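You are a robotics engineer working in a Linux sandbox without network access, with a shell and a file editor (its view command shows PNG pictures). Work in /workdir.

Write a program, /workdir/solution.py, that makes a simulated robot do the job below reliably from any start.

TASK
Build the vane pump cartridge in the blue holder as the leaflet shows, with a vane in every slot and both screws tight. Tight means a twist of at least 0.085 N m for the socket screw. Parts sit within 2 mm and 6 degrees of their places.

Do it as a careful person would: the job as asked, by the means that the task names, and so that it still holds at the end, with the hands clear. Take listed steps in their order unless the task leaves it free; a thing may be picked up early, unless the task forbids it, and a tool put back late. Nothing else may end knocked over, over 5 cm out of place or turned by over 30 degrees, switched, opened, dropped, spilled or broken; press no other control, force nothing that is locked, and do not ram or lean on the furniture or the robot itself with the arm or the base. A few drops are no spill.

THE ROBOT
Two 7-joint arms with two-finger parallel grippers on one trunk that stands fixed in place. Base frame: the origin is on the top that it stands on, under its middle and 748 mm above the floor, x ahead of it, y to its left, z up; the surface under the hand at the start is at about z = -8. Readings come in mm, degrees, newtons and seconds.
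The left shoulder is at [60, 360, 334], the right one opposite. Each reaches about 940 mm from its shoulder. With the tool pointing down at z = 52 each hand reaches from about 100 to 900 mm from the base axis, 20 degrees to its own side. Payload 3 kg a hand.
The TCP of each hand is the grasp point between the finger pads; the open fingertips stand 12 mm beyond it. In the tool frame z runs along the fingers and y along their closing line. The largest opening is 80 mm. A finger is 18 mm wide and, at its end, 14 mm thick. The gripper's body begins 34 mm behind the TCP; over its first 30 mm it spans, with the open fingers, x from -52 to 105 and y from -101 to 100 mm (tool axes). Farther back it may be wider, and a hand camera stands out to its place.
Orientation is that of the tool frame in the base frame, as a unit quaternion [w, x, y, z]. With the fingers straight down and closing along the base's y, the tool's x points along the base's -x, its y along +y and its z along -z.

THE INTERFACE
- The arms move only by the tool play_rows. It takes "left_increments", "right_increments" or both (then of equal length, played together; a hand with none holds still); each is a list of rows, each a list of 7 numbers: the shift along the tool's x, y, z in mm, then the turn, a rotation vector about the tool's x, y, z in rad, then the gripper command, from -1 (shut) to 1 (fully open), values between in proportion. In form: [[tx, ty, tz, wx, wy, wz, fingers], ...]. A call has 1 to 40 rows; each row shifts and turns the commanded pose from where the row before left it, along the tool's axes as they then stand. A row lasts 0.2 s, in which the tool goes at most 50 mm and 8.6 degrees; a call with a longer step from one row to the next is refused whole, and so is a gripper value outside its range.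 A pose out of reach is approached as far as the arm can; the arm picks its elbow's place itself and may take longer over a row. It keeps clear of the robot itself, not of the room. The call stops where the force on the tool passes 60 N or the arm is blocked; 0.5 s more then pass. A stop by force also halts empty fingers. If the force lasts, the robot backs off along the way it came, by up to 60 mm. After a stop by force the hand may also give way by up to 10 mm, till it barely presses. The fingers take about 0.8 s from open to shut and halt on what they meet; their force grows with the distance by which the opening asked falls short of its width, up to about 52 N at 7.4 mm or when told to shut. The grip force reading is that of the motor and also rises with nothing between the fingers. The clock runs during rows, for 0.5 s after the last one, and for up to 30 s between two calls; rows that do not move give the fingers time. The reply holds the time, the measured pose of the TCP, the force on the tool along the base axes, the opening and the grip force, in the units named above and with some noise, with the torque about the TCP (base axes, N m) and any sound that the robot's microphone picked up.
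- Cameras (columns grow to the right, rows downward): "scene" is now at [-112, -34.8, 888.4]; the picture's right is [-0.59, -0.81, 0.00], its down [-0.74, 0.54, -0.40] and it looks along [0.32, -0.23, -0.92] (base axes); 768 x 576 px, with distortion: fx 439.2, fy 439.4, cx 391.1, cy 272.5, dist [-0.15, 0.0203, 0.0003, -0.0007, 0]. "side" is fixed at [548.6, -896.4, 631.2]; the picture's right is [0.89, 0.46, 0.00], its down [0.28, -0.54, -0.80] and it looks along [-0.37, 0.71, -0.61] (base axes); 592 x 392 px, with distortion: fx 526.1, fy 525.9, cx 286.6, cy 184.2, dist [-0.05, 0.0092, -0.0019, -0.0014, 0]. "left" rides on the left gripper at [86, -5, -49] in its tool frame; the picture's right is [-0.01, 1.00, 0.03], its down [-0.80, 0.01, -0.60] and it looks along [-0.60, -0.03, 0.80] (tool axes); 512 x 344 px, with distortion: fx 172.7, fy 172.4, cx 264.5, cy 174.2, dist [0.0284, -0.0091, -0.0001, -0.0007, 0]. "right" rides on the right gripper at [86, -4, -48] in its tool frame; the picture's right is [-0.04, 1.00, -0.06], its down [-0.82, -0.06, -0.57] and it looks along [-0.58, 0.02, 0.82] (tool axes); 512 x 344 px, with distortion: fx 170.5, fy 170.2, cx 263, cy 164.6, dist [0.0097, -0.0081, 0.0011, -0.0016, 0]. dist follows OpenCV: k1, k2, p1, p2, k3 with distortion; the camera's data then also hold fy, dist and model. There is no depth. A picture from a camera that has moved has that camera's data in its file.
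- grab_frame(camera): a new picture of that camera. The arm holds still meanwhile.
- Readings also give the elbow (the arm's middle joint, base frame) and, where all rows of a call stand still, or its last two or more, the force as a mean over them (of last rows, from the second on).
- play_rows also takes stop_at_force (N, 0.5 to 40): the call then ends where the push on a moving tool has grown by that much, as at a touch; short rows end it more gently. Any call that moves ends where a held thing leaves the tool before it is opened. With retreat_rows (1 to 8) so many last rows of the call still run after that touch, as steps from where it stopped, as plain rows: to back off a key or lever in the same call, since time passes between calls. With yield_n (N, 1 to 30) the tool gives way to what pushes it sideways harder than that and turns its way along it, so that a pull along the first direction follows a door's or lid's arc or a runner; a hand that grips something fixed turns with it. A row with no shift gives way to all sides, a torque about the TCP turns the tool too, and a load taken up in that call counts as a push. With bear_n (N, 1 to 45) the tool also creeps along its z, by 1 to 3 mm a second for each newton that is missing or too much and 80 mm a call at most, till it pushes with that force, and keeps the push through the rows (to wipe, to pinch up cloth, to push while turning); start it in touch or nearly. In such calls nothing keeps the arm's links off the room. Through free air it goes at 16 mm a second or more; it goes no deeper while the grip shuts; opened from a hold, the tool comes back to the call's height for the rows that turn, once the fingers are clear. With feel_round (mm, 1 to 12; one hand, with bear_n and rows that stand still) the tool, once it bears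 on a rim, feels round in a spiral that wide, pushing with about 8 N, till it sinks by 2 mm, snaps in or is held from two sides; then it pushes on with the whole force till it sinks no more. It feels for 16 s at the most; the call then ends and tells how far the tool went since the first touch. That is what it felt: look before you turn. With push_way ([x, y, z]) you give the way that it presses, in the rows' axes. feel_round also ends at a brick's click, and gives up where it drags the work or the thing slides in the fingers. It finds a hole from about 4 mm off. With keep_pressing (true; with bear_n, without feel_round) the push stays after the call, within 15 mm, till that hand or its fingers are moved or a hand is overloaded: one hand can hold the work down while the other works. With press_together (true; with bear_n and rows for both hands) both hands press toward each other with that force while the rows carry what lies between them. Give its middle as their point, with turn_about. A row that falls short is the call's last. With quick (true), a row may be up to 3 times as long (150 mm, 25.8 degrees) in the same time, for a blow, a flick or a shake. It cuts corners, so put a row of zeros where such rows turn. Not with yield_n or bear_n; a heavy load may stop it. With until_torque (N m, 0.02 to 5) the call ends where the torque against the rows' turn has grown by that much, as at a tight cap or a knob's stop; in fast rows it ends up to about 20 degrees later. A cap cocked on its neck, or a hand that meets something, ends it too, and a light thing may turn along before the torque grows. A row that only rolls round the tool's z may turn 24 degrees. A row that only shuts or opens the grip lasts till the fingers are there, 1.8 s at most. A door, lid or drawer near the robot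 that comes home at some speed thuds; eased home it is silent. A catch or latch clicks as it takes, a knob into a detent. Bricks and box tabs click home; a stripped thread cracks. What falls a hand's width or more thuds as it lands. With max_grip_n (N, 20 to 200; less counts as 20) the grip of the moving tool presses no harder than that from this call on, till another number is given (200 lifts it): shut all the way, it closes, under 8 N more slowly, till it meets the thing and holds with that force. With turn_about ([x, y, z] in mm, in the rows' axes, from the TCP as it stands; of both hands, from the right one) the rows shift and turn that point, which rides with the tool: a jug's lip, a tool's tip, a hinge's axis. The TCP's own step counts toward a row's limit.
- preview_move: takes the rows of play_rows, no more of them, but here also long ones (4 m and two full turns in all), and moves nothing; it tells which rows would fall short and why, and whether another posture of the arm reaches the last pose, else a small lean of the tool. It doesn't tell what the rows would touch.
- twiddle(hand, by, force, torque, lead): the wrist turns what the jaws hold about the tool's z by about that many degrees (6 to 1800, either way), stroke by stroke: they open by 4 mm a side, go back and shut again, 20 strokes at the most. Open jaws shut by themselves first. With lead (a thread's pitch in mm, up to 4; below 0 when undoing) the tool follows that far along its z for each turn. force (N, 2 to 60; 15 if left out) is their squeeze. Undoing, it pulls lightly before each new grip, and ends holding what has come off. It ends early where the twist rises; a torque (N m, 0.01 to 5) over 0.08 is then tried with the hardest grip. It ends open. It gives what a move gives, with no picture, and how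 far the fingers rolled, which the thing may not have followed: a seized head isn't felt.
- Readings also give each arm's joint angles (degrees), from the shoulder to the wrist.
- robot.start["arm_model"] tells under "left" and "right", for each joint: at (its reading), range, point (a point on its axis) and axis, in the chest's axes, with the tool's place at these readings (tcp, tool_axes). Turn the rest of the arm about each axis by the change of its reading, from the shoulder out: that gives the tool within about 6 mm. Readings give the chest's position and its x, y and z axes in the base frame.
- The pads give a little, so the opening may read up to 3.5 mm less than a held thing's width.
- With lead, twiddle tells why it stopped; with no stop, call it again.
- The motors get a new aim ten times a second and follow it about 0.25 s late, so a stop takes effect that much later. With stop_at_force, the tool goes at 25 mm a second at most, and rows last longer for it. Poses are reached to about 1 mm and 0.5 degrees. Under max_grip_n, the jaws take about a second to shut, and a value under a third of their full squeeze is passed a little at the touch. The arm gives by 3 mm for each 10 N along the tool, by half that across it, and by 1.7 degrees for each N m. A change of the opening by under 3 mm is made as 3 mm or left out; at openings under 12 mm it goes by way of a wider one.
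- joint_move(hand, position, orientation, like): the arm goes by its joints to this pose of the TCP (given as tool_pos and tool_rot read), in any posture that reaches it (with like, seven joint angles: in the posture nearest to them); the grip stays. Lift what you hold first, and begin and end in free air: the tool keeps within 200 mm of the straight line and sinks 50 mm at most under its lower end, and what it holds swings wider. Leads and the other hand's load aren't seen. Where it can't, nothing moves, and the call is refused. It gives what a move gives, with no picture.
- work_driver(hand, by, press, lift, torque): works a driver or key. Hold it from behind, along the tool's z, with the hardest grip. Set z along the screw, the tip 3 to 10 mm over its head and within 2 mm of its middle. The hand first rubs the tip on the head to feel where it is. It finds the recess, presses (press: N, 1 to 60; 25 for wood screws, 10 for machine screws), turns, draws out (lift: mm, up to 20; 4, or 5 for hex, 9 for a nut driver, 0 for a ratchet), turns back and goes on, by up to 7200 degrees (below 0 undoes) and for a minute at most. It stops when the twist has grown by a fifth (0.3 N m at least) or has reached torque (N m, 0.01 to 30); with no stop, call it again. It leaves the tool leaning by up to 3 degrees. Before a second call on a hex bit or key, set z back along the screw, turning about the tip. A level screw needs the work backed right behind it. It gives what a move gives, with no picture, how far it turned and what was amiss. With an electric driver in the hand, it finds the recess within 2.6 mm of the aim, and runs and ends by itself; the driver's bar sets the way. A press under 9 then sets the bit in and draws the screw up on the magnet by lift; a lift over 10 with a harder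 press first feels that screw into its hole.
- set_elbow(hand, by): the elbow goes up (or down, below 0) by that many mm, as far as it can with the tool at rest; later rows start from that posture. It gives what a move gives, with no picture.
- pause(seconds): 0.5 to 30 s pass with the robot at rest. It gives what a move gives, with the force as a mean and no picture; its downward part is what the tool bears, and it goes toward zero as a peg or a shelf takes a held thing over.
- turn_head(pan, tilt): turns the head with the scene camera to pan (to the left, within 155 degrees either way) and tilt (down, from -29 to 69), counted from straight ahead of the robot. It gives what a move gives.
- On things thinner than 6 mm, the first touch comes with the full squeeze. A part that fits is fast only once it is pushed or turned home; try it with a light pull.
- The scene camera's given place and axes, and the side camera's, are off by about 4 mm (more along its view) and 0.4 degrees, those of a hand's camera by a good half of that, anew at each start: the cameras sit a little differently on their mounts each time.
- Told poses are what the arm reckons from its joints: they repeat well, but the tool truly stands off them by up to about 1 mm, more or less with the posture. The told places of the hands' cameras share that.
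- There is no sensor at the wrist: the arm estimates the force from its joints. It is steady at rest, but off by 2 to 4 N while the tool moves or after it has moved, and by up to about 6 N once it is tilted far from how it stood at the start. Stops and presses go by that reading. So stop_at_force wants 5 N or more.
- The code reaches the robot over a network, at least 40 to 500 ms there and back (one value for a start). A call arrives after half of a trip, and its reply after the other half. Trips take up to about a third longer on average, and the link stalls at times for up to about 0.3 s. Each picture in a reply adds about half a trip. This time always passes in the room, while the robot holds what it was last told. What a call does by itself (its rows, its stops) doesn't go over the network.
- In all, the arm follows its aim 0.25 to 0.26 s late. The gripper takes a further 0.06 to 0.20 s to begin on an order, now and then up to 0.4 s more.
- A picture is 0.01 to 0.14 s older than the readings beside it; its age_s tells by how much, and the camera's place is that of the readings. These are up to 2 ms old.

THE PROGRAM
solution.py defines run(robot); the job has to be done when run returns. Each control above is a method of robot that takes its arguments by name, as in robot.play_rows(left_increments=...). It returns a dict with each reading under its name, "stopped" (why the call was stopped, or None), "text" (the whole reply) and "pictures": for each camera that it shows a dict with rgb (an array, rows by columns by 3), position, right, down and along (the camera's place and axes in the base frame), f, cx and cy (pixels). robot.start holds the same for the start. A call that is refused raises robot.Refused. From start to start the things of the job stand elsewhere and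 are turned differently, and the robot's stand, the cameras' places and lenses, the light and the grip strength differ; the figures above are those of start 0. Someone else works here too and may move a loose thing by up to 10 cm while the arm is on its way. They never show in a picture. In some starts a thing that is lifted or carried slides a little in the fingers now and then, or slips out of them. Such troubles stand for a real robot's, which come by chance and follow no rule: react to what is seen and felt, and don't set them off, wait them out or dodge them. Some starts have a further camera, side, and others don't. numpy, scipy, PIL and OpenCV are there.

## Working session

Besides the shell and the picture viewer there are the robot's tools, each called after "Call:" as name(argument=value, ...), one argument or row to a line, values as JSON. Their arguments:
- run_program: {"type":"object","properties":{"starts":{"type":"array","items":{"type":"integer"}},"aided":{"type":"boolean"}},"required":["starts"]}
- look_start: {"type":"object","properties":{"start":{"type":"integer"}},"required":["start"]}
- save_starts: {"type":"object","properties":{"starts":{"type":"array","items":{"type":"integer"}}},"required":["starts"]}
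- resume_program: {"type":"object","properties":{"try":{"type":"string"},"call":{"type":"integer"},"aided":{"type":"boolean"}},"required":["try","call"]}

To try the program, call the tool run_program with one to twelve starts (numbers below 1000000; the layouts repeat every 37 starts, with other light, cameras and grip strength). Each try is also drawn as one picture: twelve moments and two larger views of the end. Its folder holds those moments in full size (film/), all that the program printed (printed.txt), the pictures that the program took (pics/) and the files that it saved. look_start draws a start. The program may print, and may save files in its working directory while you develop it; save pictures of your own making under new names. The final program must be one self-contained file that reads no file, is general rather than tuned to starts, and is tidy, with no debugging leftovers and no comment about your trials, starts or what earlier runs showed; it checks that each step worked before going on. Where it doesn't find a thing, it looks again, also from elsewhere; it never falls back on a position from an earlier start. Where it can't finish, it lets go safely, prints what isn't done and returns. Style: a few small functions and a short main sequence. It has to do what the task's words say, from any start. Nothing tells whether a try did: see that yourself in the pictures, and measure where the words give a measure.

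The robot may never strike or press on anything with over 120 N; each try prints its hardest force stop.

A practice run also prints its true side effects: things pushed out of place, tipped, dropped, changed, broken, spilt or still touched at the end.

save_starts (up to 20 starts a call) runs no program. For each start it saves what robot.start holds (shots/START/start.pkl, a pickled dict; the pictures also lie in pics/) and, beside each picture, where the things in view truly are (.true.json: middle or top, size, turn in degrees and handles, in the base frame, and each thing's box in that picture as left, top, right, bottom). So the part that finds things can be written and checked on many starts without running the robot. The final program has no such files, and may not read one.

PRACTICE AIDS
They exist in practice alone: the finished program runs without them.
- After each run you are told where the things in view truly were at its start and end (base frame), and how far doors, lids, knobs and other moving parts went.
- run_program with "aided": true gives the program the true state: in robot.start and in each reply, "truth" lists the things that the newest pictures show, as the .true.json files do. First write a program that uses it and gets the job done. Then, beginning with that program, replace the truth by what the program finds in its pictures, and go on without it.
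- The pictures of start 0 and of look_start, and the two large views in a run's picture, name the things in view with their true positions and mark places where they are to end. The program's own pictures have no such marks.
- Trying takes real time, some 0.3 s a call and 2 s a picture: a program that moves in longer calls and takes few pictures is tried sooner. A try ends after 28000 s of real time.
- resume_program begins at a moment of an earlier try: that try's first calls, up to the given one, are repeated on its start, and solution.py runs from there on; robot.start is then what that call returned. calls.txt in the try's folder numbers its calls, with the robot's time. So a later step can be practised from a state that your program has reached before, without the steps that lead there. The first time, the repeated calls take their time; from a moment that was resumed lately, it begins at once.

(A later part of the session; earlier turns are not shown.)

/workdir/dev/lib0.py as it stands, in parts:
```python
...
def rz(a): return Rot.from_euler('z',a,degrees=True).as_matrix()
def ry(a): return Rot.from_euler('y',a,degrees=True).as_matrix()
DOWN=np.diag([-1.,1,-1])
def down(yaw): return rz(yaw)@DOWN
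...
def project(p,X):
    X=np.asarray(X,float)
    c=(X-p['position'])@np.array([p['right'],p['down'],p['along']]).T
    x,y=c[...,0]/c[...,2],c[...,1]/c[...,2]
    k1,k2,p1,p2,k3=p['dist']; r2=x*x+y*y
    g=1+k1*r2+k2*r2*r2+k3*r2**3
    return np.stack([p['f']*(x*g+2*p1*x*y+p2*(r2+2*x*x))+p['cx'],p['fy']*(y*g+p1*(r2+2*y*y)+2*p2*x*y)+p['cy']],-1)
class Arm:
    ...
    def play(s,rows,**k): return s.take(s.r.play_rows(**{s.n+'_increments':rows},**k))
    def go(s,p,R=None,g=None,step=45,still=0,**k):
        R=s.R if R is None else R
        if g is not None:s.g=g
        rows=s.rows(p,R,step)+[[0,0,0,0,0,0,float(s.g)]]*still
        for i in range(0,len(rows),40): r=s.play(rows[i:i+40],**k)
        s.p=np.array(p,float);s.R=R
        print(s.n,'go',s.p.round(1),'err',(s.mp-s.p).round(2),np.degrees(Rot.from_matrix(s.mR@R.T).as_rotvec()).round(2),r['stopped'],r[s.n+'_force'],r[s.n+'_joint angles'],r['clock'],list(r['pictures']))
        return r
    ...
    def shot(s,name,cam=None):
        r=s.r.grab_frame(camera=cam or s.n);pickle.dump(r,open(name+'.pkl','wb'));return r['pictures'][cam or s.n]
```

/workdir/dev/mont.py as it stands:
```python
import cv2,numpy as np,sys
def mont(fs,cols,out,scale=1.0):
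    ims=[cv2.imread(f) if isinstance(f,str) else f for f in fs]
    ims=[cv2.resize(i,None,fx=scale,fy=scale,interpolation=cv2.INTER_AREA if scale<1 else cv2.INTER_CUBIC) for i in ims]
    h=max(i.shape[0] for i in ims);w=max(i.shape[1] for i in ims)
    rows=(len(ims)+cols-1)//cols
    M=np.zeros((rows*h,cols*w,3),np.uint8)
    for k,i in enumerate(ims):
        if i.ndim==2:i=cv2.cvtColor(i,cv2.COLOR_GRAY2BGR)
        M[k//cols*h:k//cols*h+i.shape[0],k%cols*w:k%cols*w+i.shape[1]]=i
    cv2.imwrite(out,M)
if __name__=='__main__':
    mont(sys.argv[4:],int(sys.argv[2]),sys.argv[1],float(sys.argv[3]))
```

View /workdir/out/m.png

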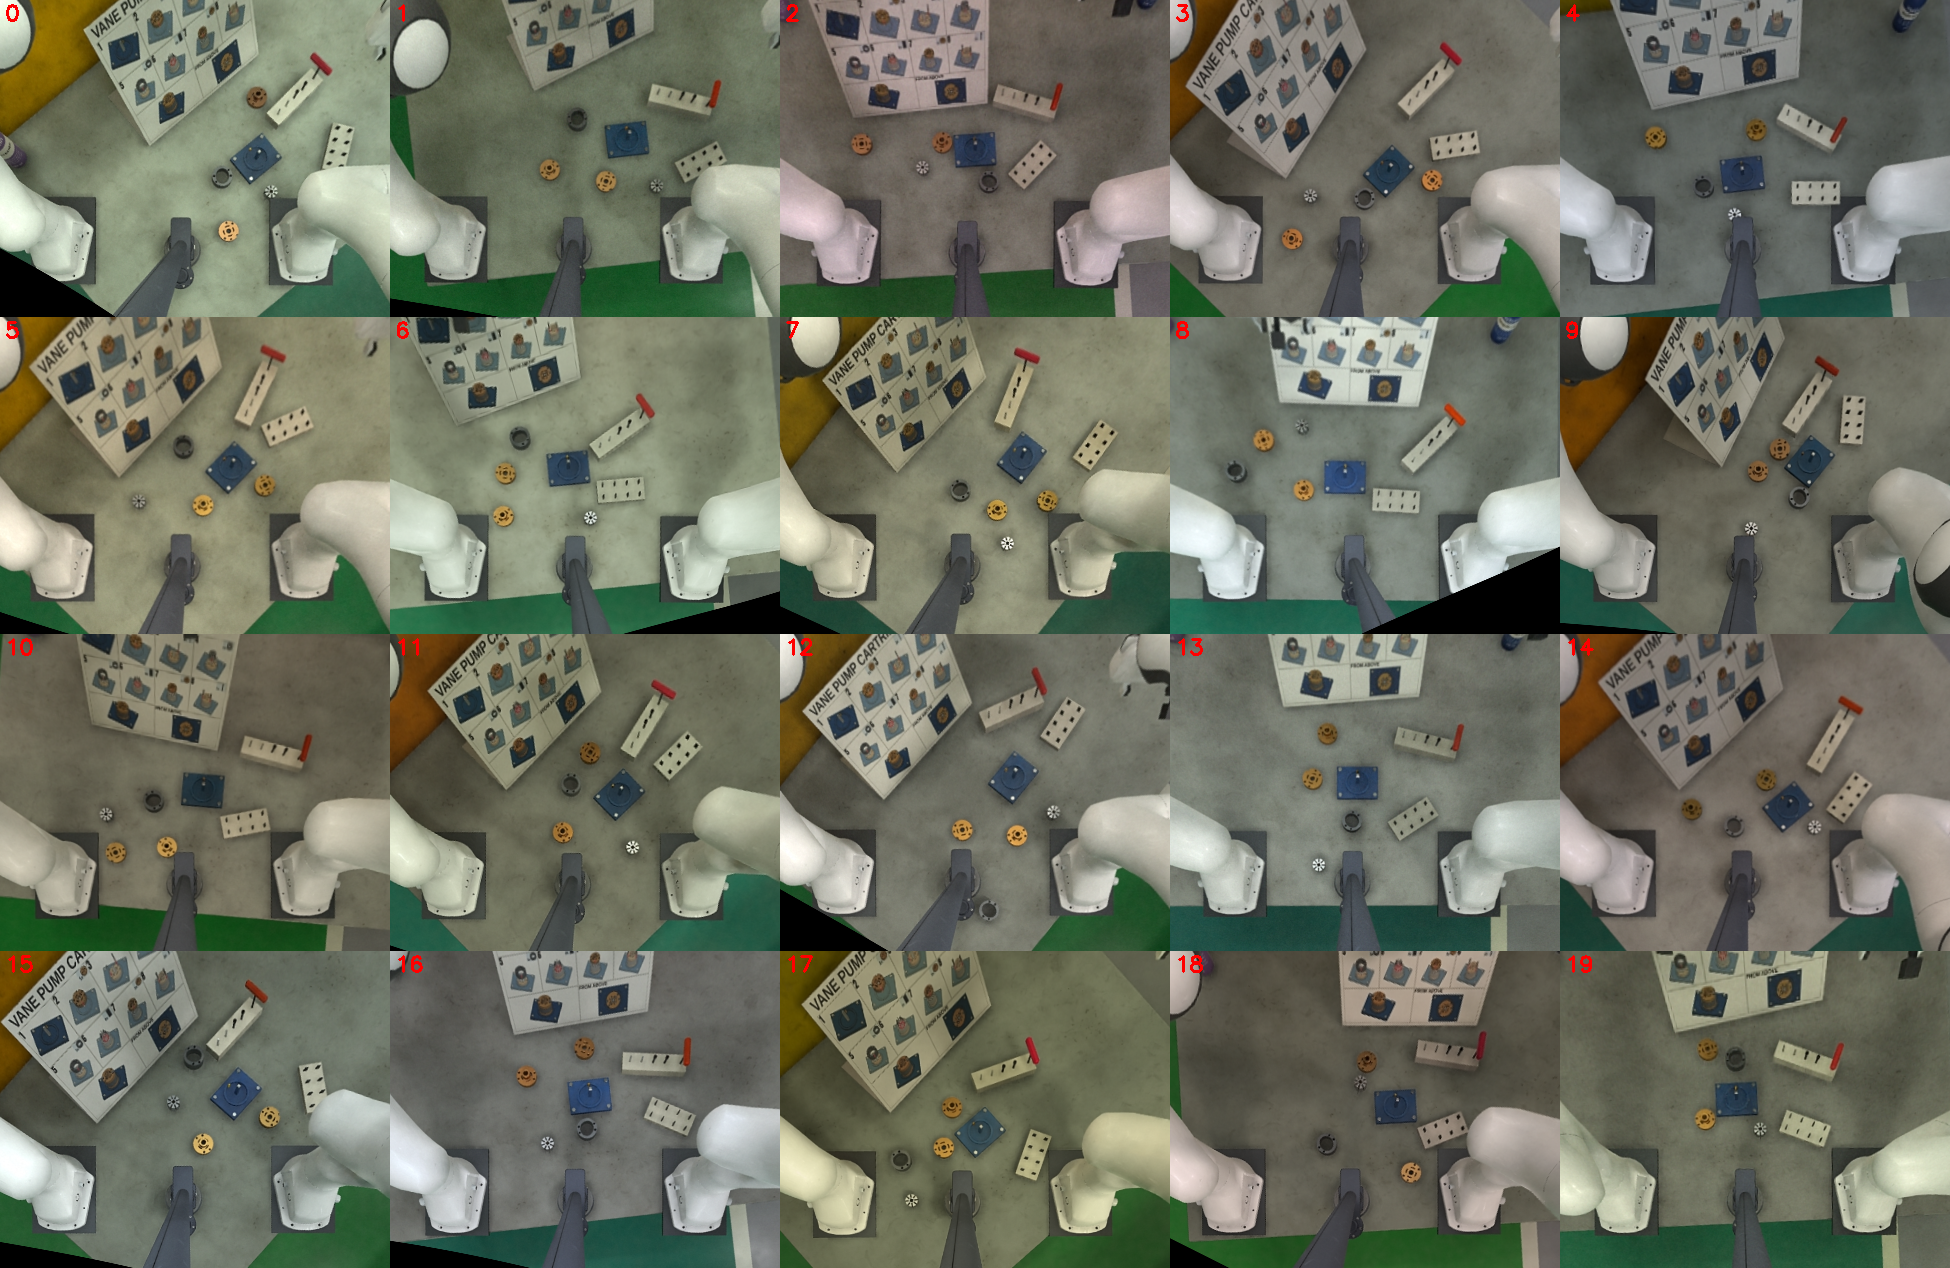

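View /workdir/out/m2.png

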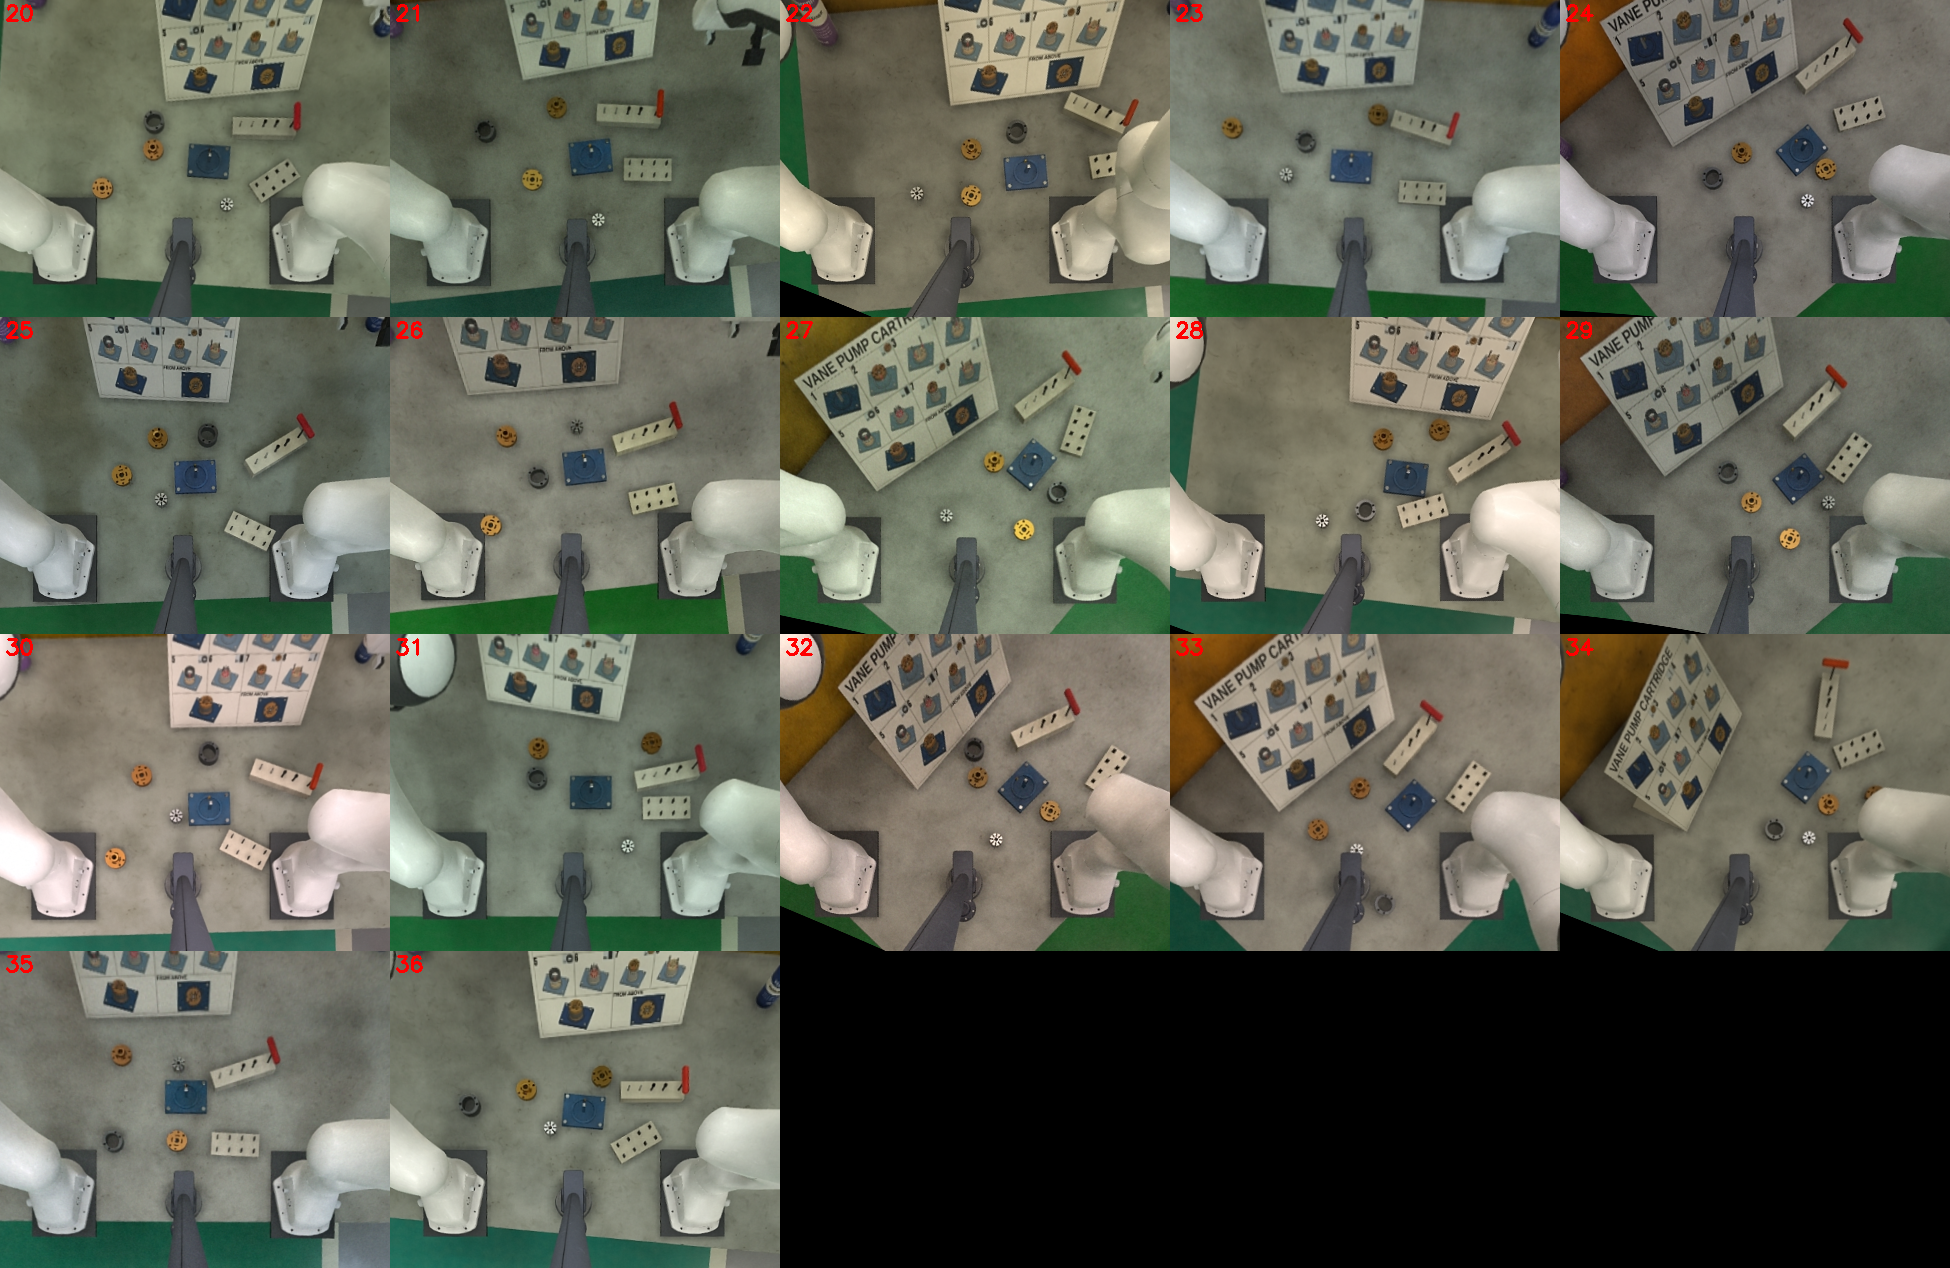

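```bash
cd /workdir; cat dev/lib0.py > solution.py; cat >> solution.py <<'E'

def tour(A,nm,xy,top,yaws):
    k=0
    A.go([A.p[0],A.p[1],max(A.p[2],130)])
    A.go([*xy,130],down(yaws[0]))
    for yaw in yaws:
        R=down(yaw)
        A.go([*xy,top+20],R);A.shot(f'{nm}{k}');k+=1
        A.go(np.array([*xy,top+20])-R[:,0]*50,R);A.shot(f'{nm}{k}');k+=1
        A.go([*xy,top+20],R)
def run(robot):
    L=Arm(robot,'left');A=Arm(robot,'right')
    L.go(L.p+[0,0,100]);L.go([300,620,400])
    A.go([400,-300,300])
    A.shot('scene0','scene')
    tour(A,'hold',(272,26),45,[0,60,120])
    tour(A,'hub',(232,146),20,[90,0])
    tour(A,'rot',(420,149),15,[0,60])
    tour(A,'port',(381,264),5,[60,0])
    tour(A,'cam',(287,347),15,[40,100])
    A.go([287,347,200]);A.go([400,-100,300],down(0));A.go([300,-620,400])
    L.go([400,200,300])
    tour(L,'vane',(198,-131),20,[0,-60,-120])
    tour(L,'pin',(334,-202),75,[-120,-45,0])
    tour(L,'key',(404,-276),85,[0,-45,-120])
    L.go([350,-100,200]);
    tour(L,'holdL',(272,26),45,[-120,-60,0])
    L.go([300,100,250],down(-150));L.shot('mast0')
    L.go([250,200,250],down(-120));L.shot('mast1')
    print(L.last['text'])
E
```

```text
(no output)
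```

Call:
run_program(
  starts=[8],
  aided=true,
)

```text
start 8: the program ran to its end; ended at 174 s after 146 calls; force stops 0; side effects: none; picture: runs/005_start8/film.png
truly, at the start (base frame, mm): notched port plate middle [381.0, 264.0, -2.0], turned -24.0 degrees; slotted rotor middle [420.0, 149.0, 2.0], turned -93.0 degrees; cam ring middle [287.0, 347.0, 3.0], turned -178.0 degrees; hubbed pressure plate middle [232.0, 146.0, 4.0], turned -5.0 degrees; vane middle [183.0, -76.0, 7.0], turned 179.0 degrees; vane middle [181.0, -112.0, 7.0], turned 176.0 degrees; vane middle [179.0, -147.0, 7.0], turned 176.0 degrees; vane middle [176.0, -183.0, 7.0], turned 176.0 degrees; vane middle [219.0, -78.0, 7.0], turned 176.0 degrees; vane middle [217.0, -114.0, 7.0], turned 176.0 degrees; vane middle [215.0, -150.0, 7.0], turned 176.0 degrees; vane middle [212.0, -186.0, 7.0], turned 176.0 degrees; dowel pin middle [310.0, -178.0, 19.0], turned 17.0 degrees; dowel pin middle [334.0, -202.0, 19.0], turned -97.0 degrees; socket screw middle [357.0, -227.0, 21.0], turned 114.0 degrees; socket screw middle [381.0, -251.0, 21.0], turned -45.0 degrees
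truly, at the end (base frame, mm): notched port plate middle [381.0, 264.0, -2.0], turned -24.0 degrees; slotted rotor middle [420.0, 149.0, 2.0], turned -93.0 degrees; cam ring middle [287.0, 347.0, 3.0], turned -178.0 degrees; hubbed pressure plate middle [232.0, 146.0, 4.0], turned -5.0 degrees; vane middle [183.0, -76.0, 7.0], turned 179.0 degrees; vane middle [181.0, -112.0, 7.0], turned 176.0 degrees; vane middle [179.0, -147.0, 7.0], turned 176.0 degrees; vane middle [176.0, -183.0, 7.0], turned 176.0 degrees; vane middle [219.0, -78.0, 7.0], turned 176.0 degrees; vane middle [217.0, -114.0, 7.0], turned 176.0 degrees; vane middle [215.0, -150.0, 7.0], turned 176.0 degrees; vane middle [212.0, -186.0, 7.0], turned 176.0 degrees; dowel pin middle [310.0, -178.0, 19.0], turned 17.0 degrees; dowel pin middle [334.0, -202.0, 19.0], turned -97.0 degrees; socket screw middle [357.0, -227.0, 21.0], turned 114.0 degrees; socket screw middle [381.0, -251.0, 21.0], turned -45.0 degrees
. 130.] err [-0.8  0.4 -0.6] [-0.28 -0.43  0.16] None [1.1, 0.2, 0.0] [-45.5, 7.9, 99.4, 157.0, -19.2, 25.1, -48.4] 150.5 []
left go [272.  26.  65.] err [-0.3 -0.5 -0.8] [ 0.06 -0.1   0.1 ] None [0.7, -0.7, 0.1] [3.9, 18.2, 44.7, 153.1, -43.6, 18.7, -30.8] 152.1 []
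left go [247.  -17.3  65. ] err [-0.7 -0.2 -0.6] [ 0.06 -0.1   0.1 ] None [1.2, 0.5, -0.6] [11.2, 21.3, 44.3, 148.5, -44.0, 21.6, -24.5] 153.9 []
left go [272.  26.  65.] err [-0.3 -0.5 -0.2] [-0.1  -0.06  0.1 ] None [-0.3, 0.0, -0.8] [4.0, 18.0, 44.6, 153.2, -43.2, 18.5, -31.1] 155.5 []
left go [272.  26.  65.] err [-0.1  0.3 -1. ] [-0.14  0.21  0.25] None [0.9, -1.0, -1.2] [16.9, 14.7, 33.8, 154.5, -31.1, 15.4, 20.2] 157.9 []
left go [297.  -17.3  65. ] err [-0.8 -0.3 -0.3] [-0.04  0.16 -0.1 ] None [0.3, 0.4, 0.5] [19.6, 20.1, 32.7, 145.4, -31.3, 20.5, 20.4] 159.5 []
left go [272.  26.  65.] err [ 0.4  0.  -0.5] [-0.2   0.11 -0.1 ] None [0.3, -0.5, -0.7] [17.1, 14.5, 33.6, 154.6, -30.8, 15.3, 19.7] 161.1 []
left go [272.  26.  65.] err [-0.8 -0.2 -0.6] [ 0.   -0.11  0.23] None [0.3, 1.5, -0.3] [31.2, 12.5, 22.0, 155.4, -20.3, 13.7, 72.6] 163.5 []
left go [322.  26.  65.] err [ 0.5  0.2 -1. ] [ 0.    0.   -0.11] None [0.2, -0.8, 0.6] [27.2, 15.5, 20.7, 150.2, -19.7, 16.2, 66.0] 165.1 []
left go [272.  26.  65.] err [ 0.3  0.2 -0.2] [ 0.   -0.23  0.  ] None [-0.2, -1.4, 0.1] [31.6, 12.4, 21.5, 155.5, -20.2, 13.6, 72.3] 166.7 []
left go [300. 100. 250.] err [-0.2  0.1 -1.2] [ 0.25 -0.05 -0.2 ] None [0.8, -0.7, -0.6] [35.9, -28.4, 12.2, 159.8, 7.5, 48.4, -108.5] 171.3 []
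left go [250. 200. 250.] err [-0.6 -0.2 -1.6] [-0.1  -0.06  0.26] None [1.8, -0.3, -0.8] [6.8, -65.1, 39.1, 173.8, 37.5, 69.8, -108.8] 173.7 []
clock: 173.7
left_tool_pos: [249.4, 199.8, 248.4]
left_tool_rot: [0.001, 0.865, 0.502, 0.0]
left_force: [1.8, -0.3, -0.8]
left_wrist_torque: [0.11, 0.25, 0.12]
left_width: 80.2
left_gripper_force: 0.0
left_joint angles: [6.8, -65.1, 39.1, 173.8, 37.5, 69.8, -108.8]
left_elbow: [-204.2, 339.1, 525.1]
right_tool_pos: [300.8, -620.0, 399.0]
right_tool_rot: [0.002, -0.001, 1.0, 0.0]
right_force: [-0.5, 2.5, 0.7]
right_wrist_torque: [-0.24, 0.11, 0.05]
right_width: 80.2
right_gripper_force: 0.1
right_joint angles: [-22.7, -40.0, -20.0, 143.4, -13.0, 75.1, -34.9]
right_elbow: [-83.0, -331.2, 626.0]
left joints allow a turn about the tool's z of: [100.0, -250.0]
chest position: [0.1, -0.2, 334.1]
chest axes: [[1.0, 0.0002, 0.0], [-0.0002, 1.0, 0.0], [0.0, 0.0, 1.0]]
head pan, tilt: [24.6, 56.4]
```

```bash
cd /workdir/runs/005_start8; python3 - <<'E'
import sys;sys.path.insert(0,'/workdir/dev')
from lib0 import *
from mont import mont
def P(n): return list(pickle.load(open(n+'.pkl','rb'))['pictures'].values())[0]
mont([P(n)['rgb'][...,::-1] for n in 'hold0 hold1 hub1 rot1 port0 port1 cam1 vane1 pin1 key0 mast0 mast1'.split()],3,'/workdir/out/m.png',1.2)
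E
```

```text
(no output)
```

View /workdir/out/m.png

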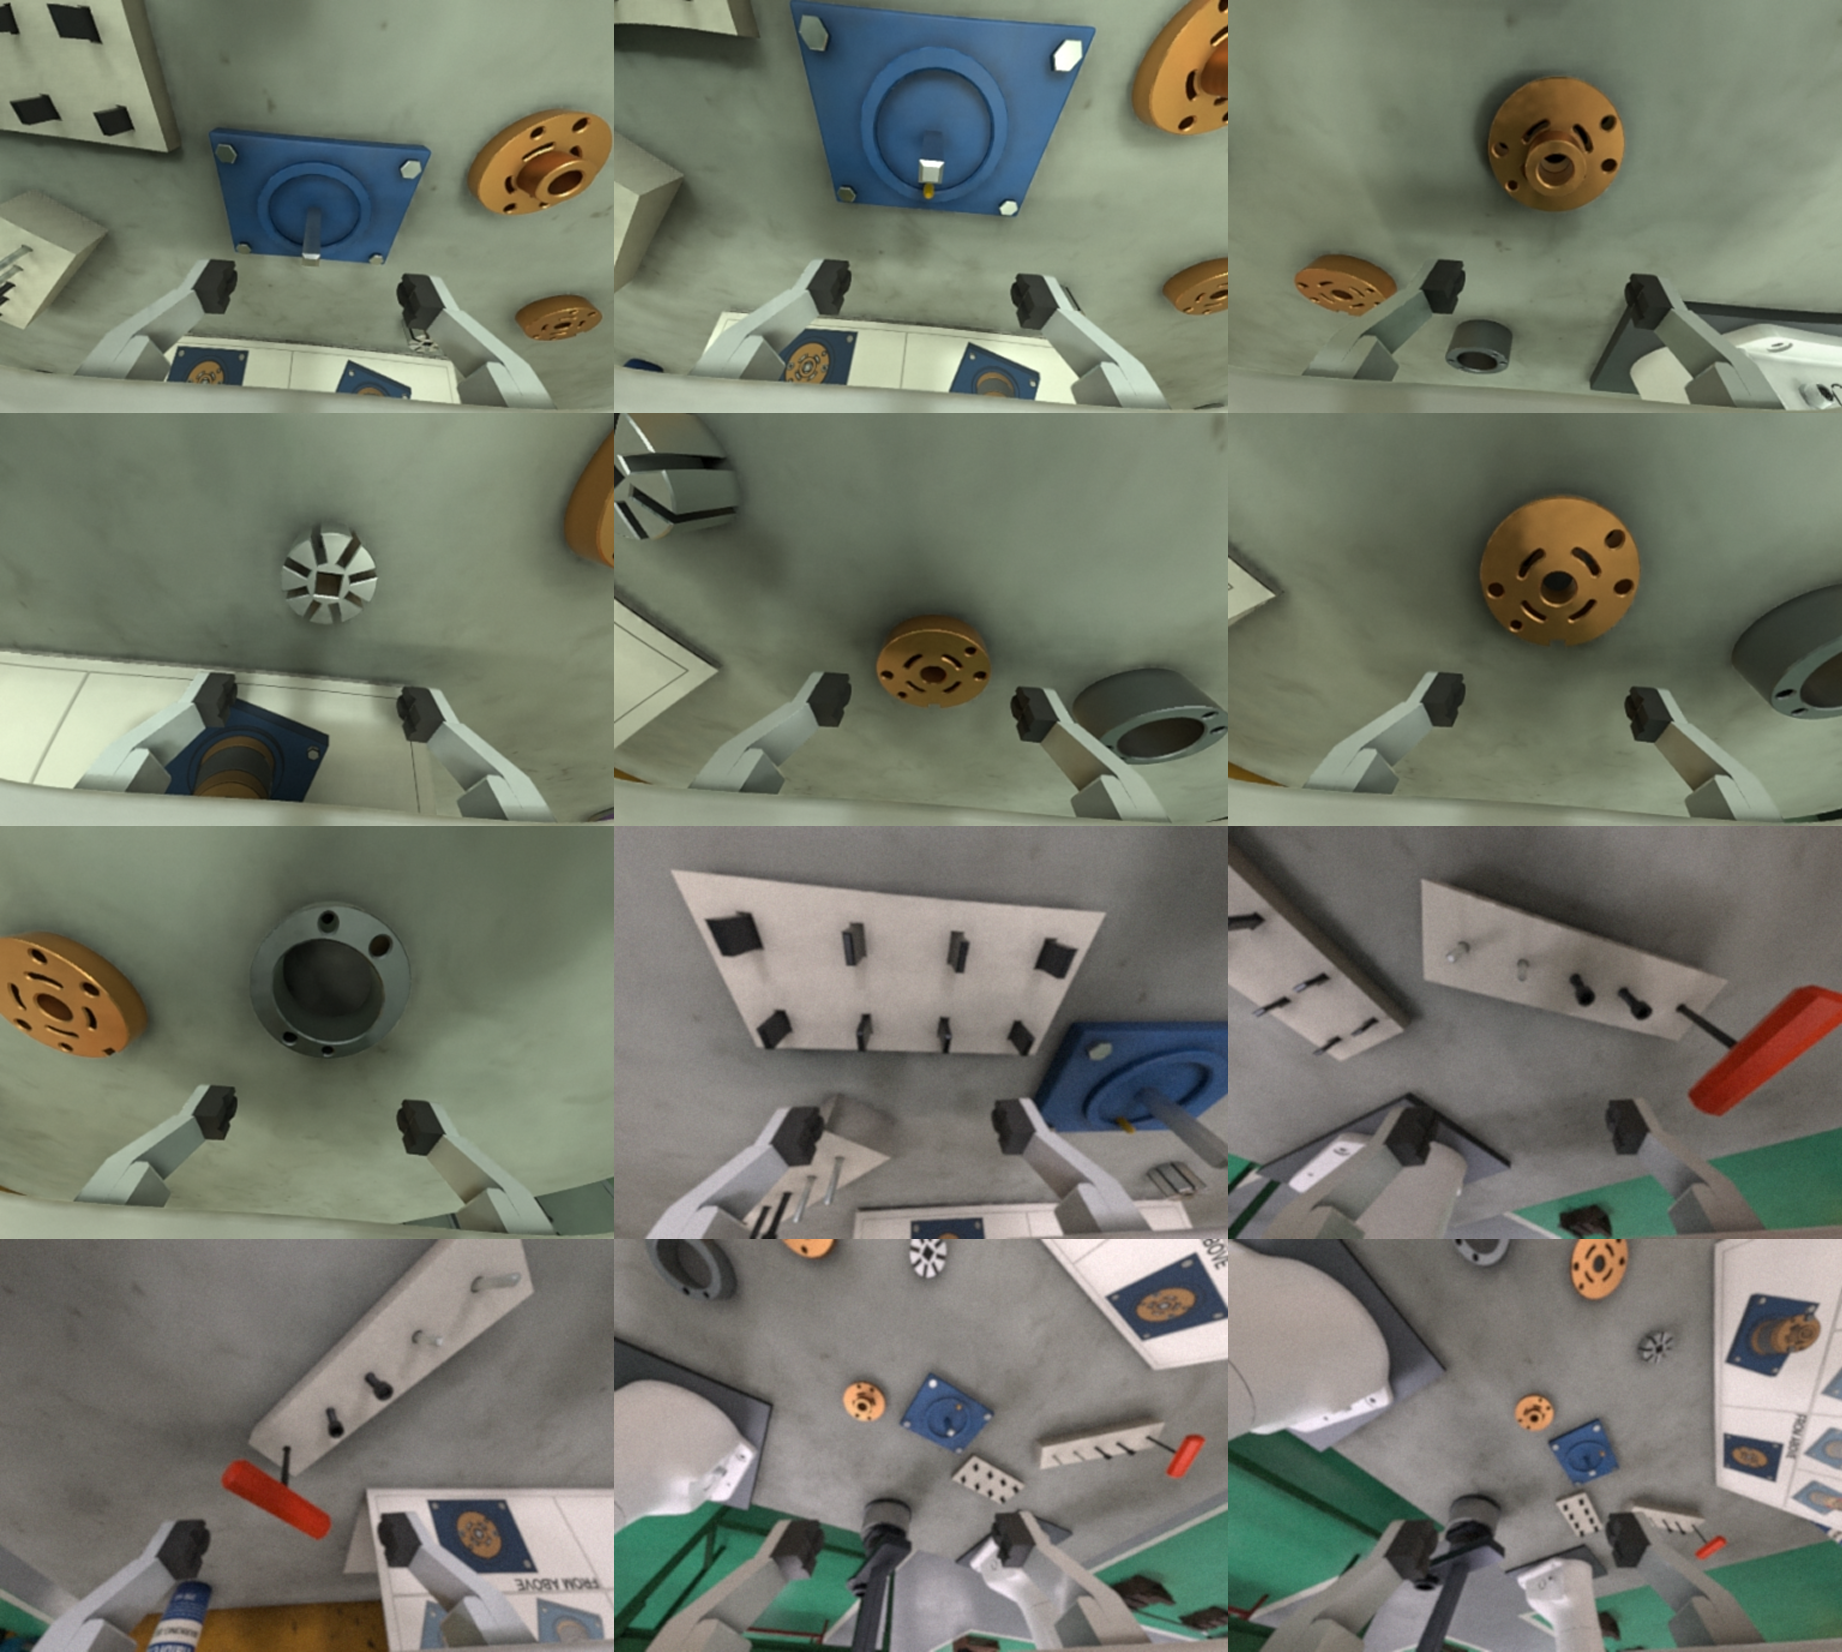

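```bash
cd /workdir; cat > dev/vis.py <<'E'
import sys;sys.path.insert(0,'/workdir/dev')
from lib0 import *
from mont import mont
def P(n): return list(pickle.load(open(n+'.pkl','rb'))['pictures'].values())[0]
def rect(p,c,half=35,ppm=8,yaw=0,grid=5,gain=1.0):
    t=(np.arange(int(2*half*ppm))+.5)/ppm-half
    X=np.stack([*np.meshgrid(t,-t),np.zeros((len(t),len(t)))],-1)@rz(yaw).T+np.array(c,float)
    im=cv2.remap(p['rgb'][...,::-1].copy(),project(p,X).astype(np.float32),None,cv2.INTER_CUBIC)
    im=np.clip(im*gain,0,255).astype(np.uint8)
    if grid:
        for a in np.arange(-100,101,grid):
            for b in np.arange(-100,101,grid):
                u,v=int((a+half)*ppm),int((b+half)*ppm)
                if 0<u<len(t) and 0<v<len(t): im[v-1:v+1,u-1:u+1]=(0,0,255) if a==0 or b==0 else (0,255,255)
    return im
E
cd runs/005_start8; python3 - <<'E'
import sys;sys.path.insert(0,'/workdir/dev')
from vis import *
mont([rect(P('port1'),(381,264,5),yaw=-24),rect(P('hub1'),(232,146,1),yaw=-5),rect(P('cam1'),(287,347,15),yaw=-178,gain=1.6),
rect(P('rot1'),(420,149,14.5),yaw=-93,half=23.3,ppm=12),rect(P('hold1'),(272,26,1),half=70,ppm=4,yaw=-90,grid=10),rect(P('vane1'),(198,-131,5),half=80,ppm=3.5,yaw=86,grid=10)],3,'/workdir/out/m.png')
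E
```

```text
(no output)
```

View /workdir/out/m.png

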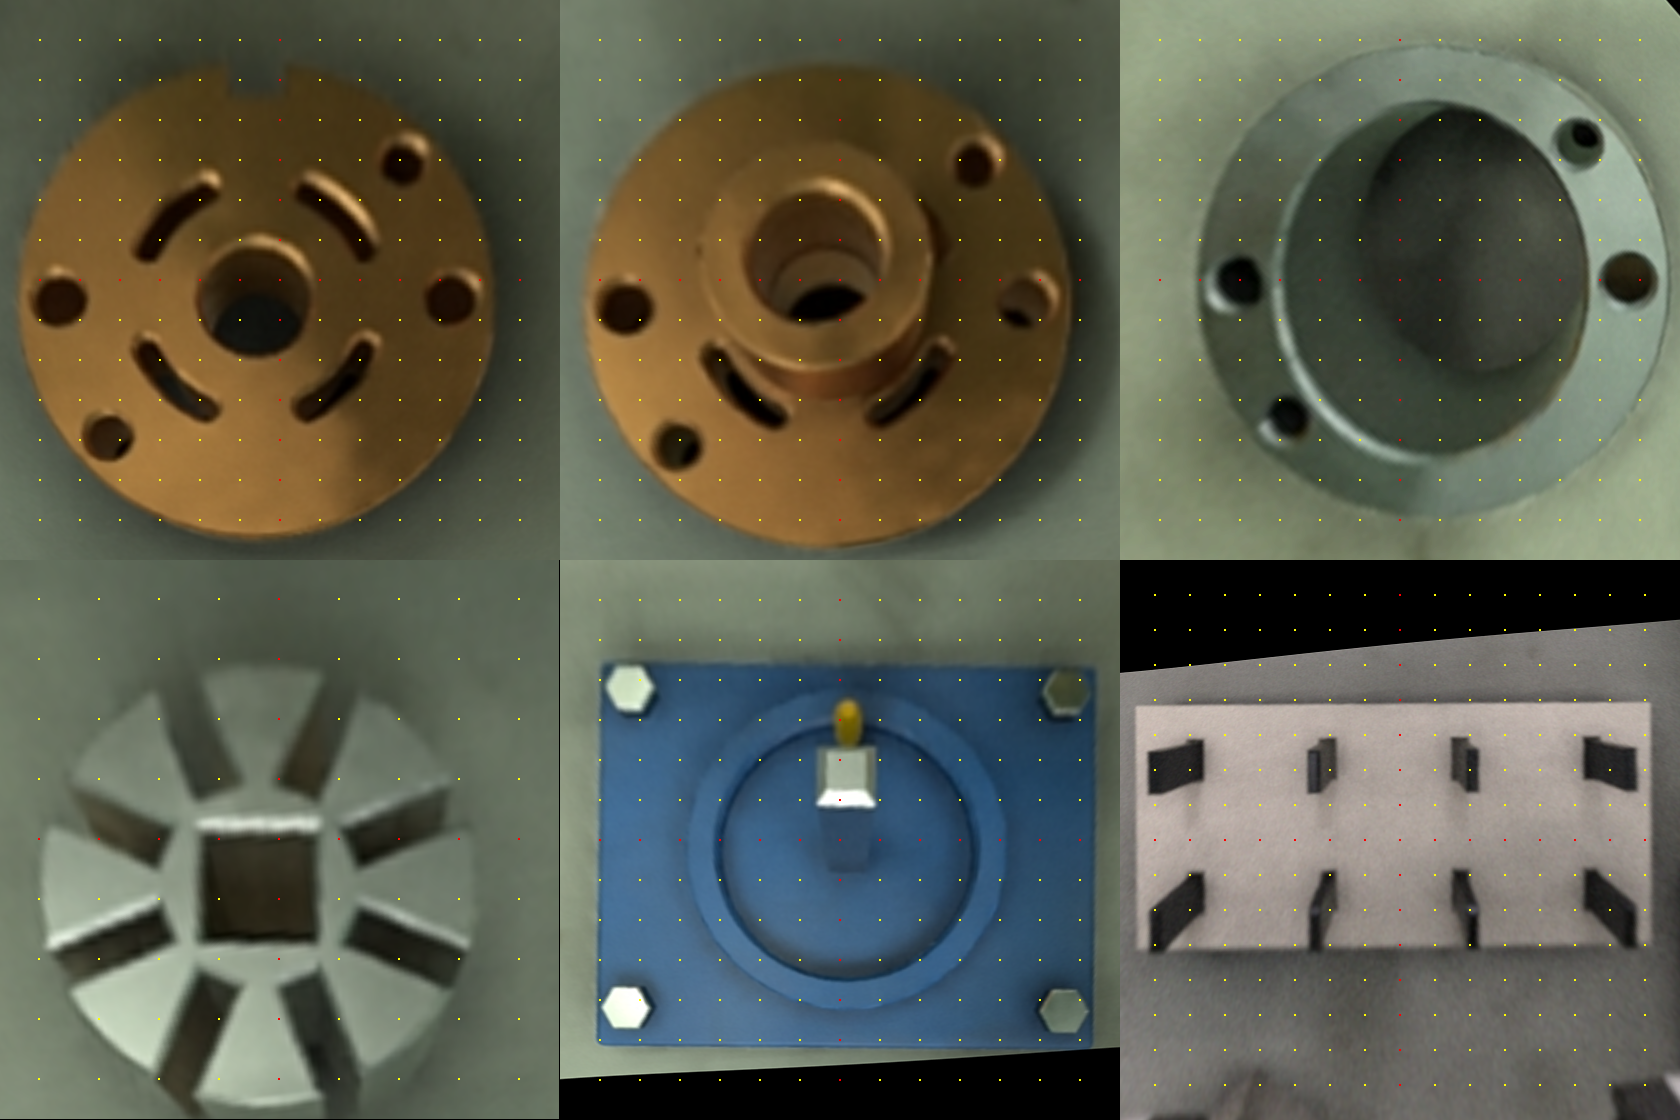

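```bash
cd /workdir; python3 - <<'E'
import sys;sys.path.insert(0,'/workdir/dev')
from vis import *
ims=[];hs=[]
for s in range(37):
    st=pickle.load(open(f'shots/{s}/start.pkl','rb'));p=st['pictures']['side']
    u=project(p,np.array([[-40,0,0],[-40,0,300.]]))
    if u[:,0].min()>70 and u[:,0].max()<520 and u[0,1]<365 and u[1,1]>-20:
        v=p['position']-[0,0,0];
        if abs(v[1])>abs(v[0])*.6: ax=np.array([1.,0,0]) 
        else: ax=np.array([0,1.,0])
        a=np.arange(-200,150,1.);z=np.arange(550,-50,-1.)
        X=a[None,:,None]*ax+z[:,None,None]*np.array([0,0,1.])
        im=cv2.remap(p['rgb'][...,::-1].copy(),project(p,X).astype(np.float32),None,cv2.INTER_CUBIC)
        im=np.clip((im/255.)**.6*255,0,255).astype(np.uint8)
        for i in range(0,600,50):
            for j in range(0,350,50): im[i:i+2,j:j+2]=(0,0,255) if (j==200 or i==550) else (0,255,255)
        cv2.putText(im,f"{s} {p['position'].round()} {ax[0]}",(5,20),0,.5,(0,0,255),2)
        ims.append(im)
print(len(ims))
mont(ims[:10],5,'out/m.png')
E
```

```text
23
```

View /workdir/out/m.png

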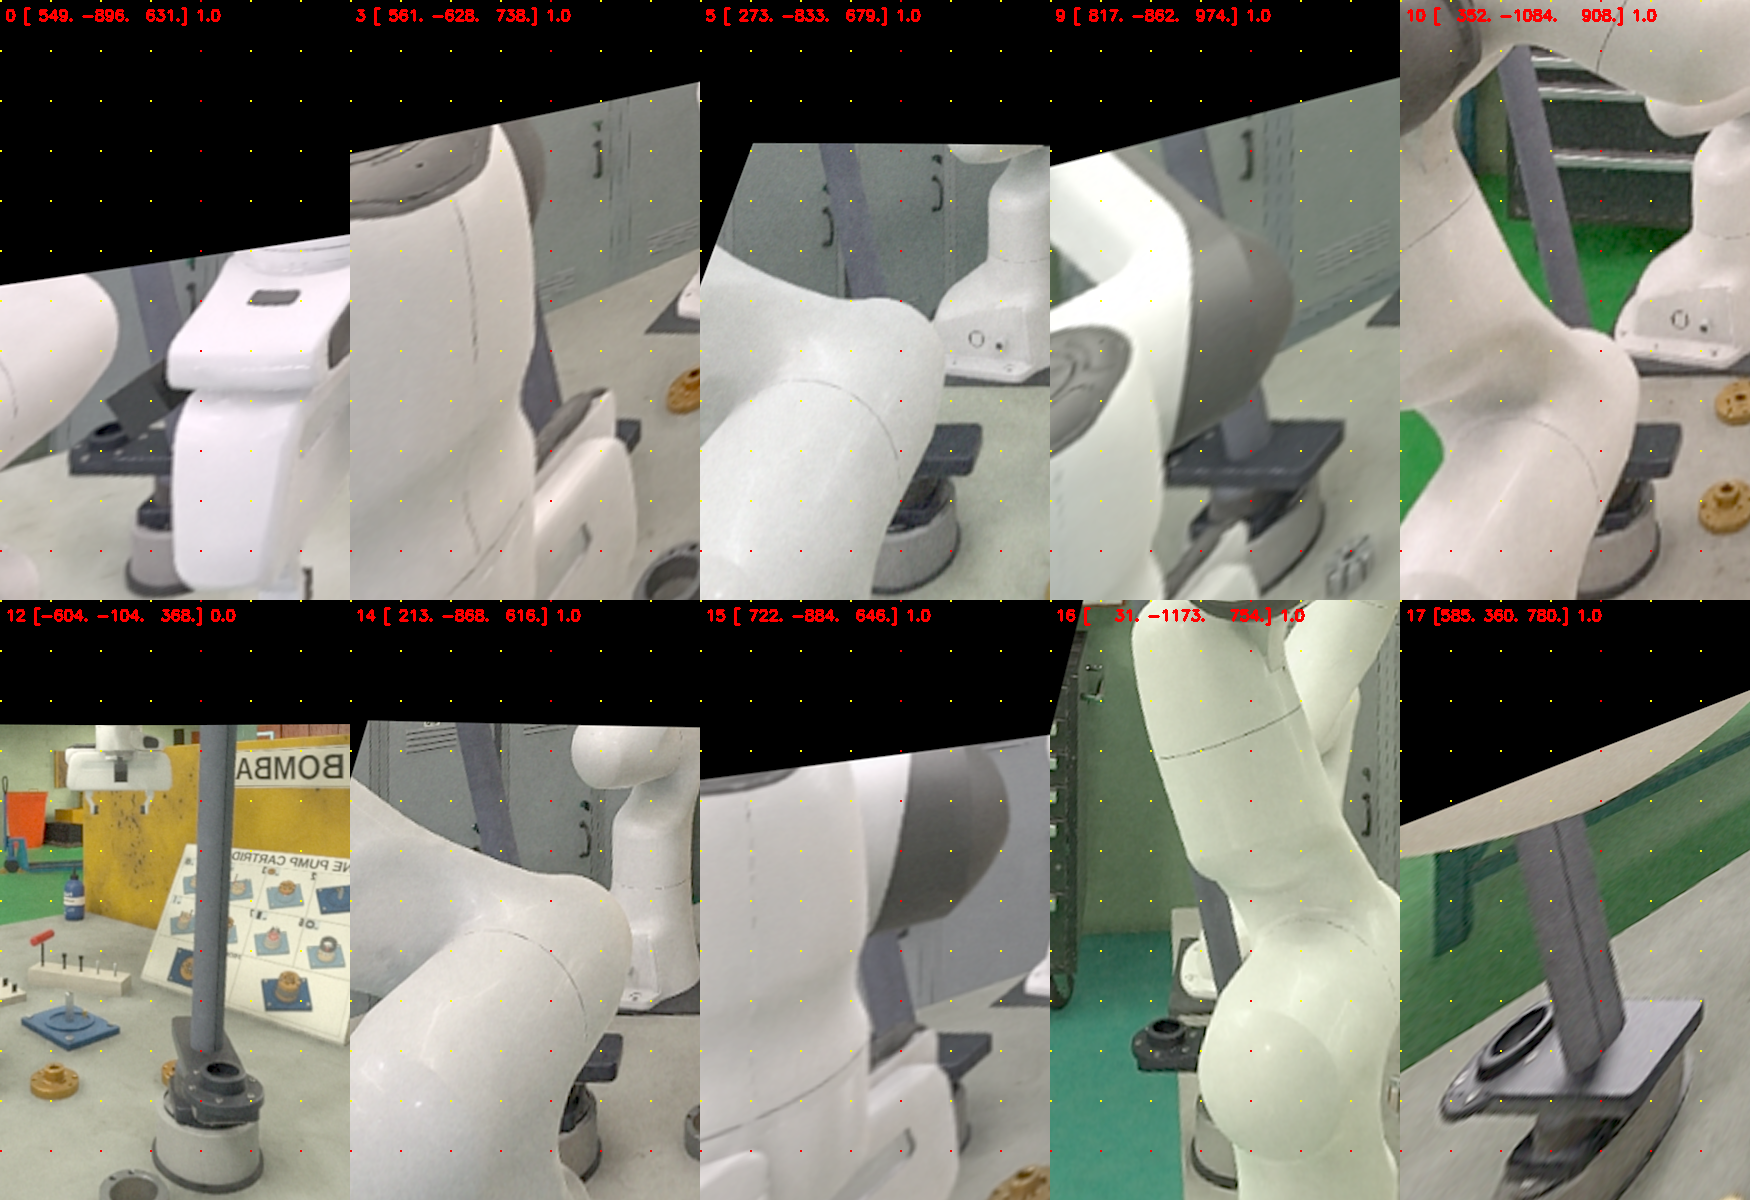

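```bash
cd /workdir
cat dev/lib0.py > solution.py; cat >> solution.py <<'E'

def run(robot):
    L=Arm(robot,'left');A=Arm(robot,'right')
    L.go(L.p+[0,0,100]);L.go([330,330,620])
    A.go([330,-330,620])
    r=robot.turn_head(pan=0,tilt=69);print(list(r['pictures']))
    A.shot('scene0','scene');A.shot('parkR');L.shot('parkL')
    A.go([274,23,200],down(60))
    print(robot.preview_move(right_increments=[[0,0,100,0,0,0,1],[300,0,0,0,0,0,1],[-300,0,0,0,0,0,1]]))
    print(robot.preview_move(right_increments=[[0,0,100,0,0,0,1],[0,0,0,0,0,3,1]])['text'])
    print(robot.preview_move(right_increments=[[0,0,100,0,0,0,1],[*map(float,down(60).T@[-260,0,0]),0,0,0,1]])['text'])
    print(robot.preview_move(right_increments=[[0,0,100,0,0,0,1]])['text'])
    A.go([274,23,80],down(60))
    for i in range(3): A.go(A.p,still=2)
    for d in [[.2,0,0]]*3+[[-.2,0,0]]*3+[[0,0,.3]]*2+[[0,0,-5]]*2: A.go(A.p+d)
    k=0
    for yaw in (0,60,120,180):
        for t in (0,25):
            R=rz(yaw)@ry(t)@DOWN
            A.go(np.array([274,23,65])+rz(yaw)@[50 if t==0 else 10,0,0],R,still=2);A.shot(f'cal{k}');k+=1
    A.go([274,23,100],down(0))
    A.go([274,23+50,30],down(0),g=-1,still=5);A.shot('shut')
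    A.go([274,23+50,30],down(90),g=-1,still=3)
    r=A.go([274,23+50,5],stop_at_force=6,step=1);print(r['text'])
    for i in range(4):
        r=A.play([[0,0,0 if i<2 else -.5,0,0,0,-1]]+[[0,0,0,0,0,0,-1]]*3);print(A.mp,r['right_force'])
    r=A.play([[0,0,-30,0,0,0,-1]]*3);print(A.mp,r['right_force'])
E
```

```text
(no output)
```

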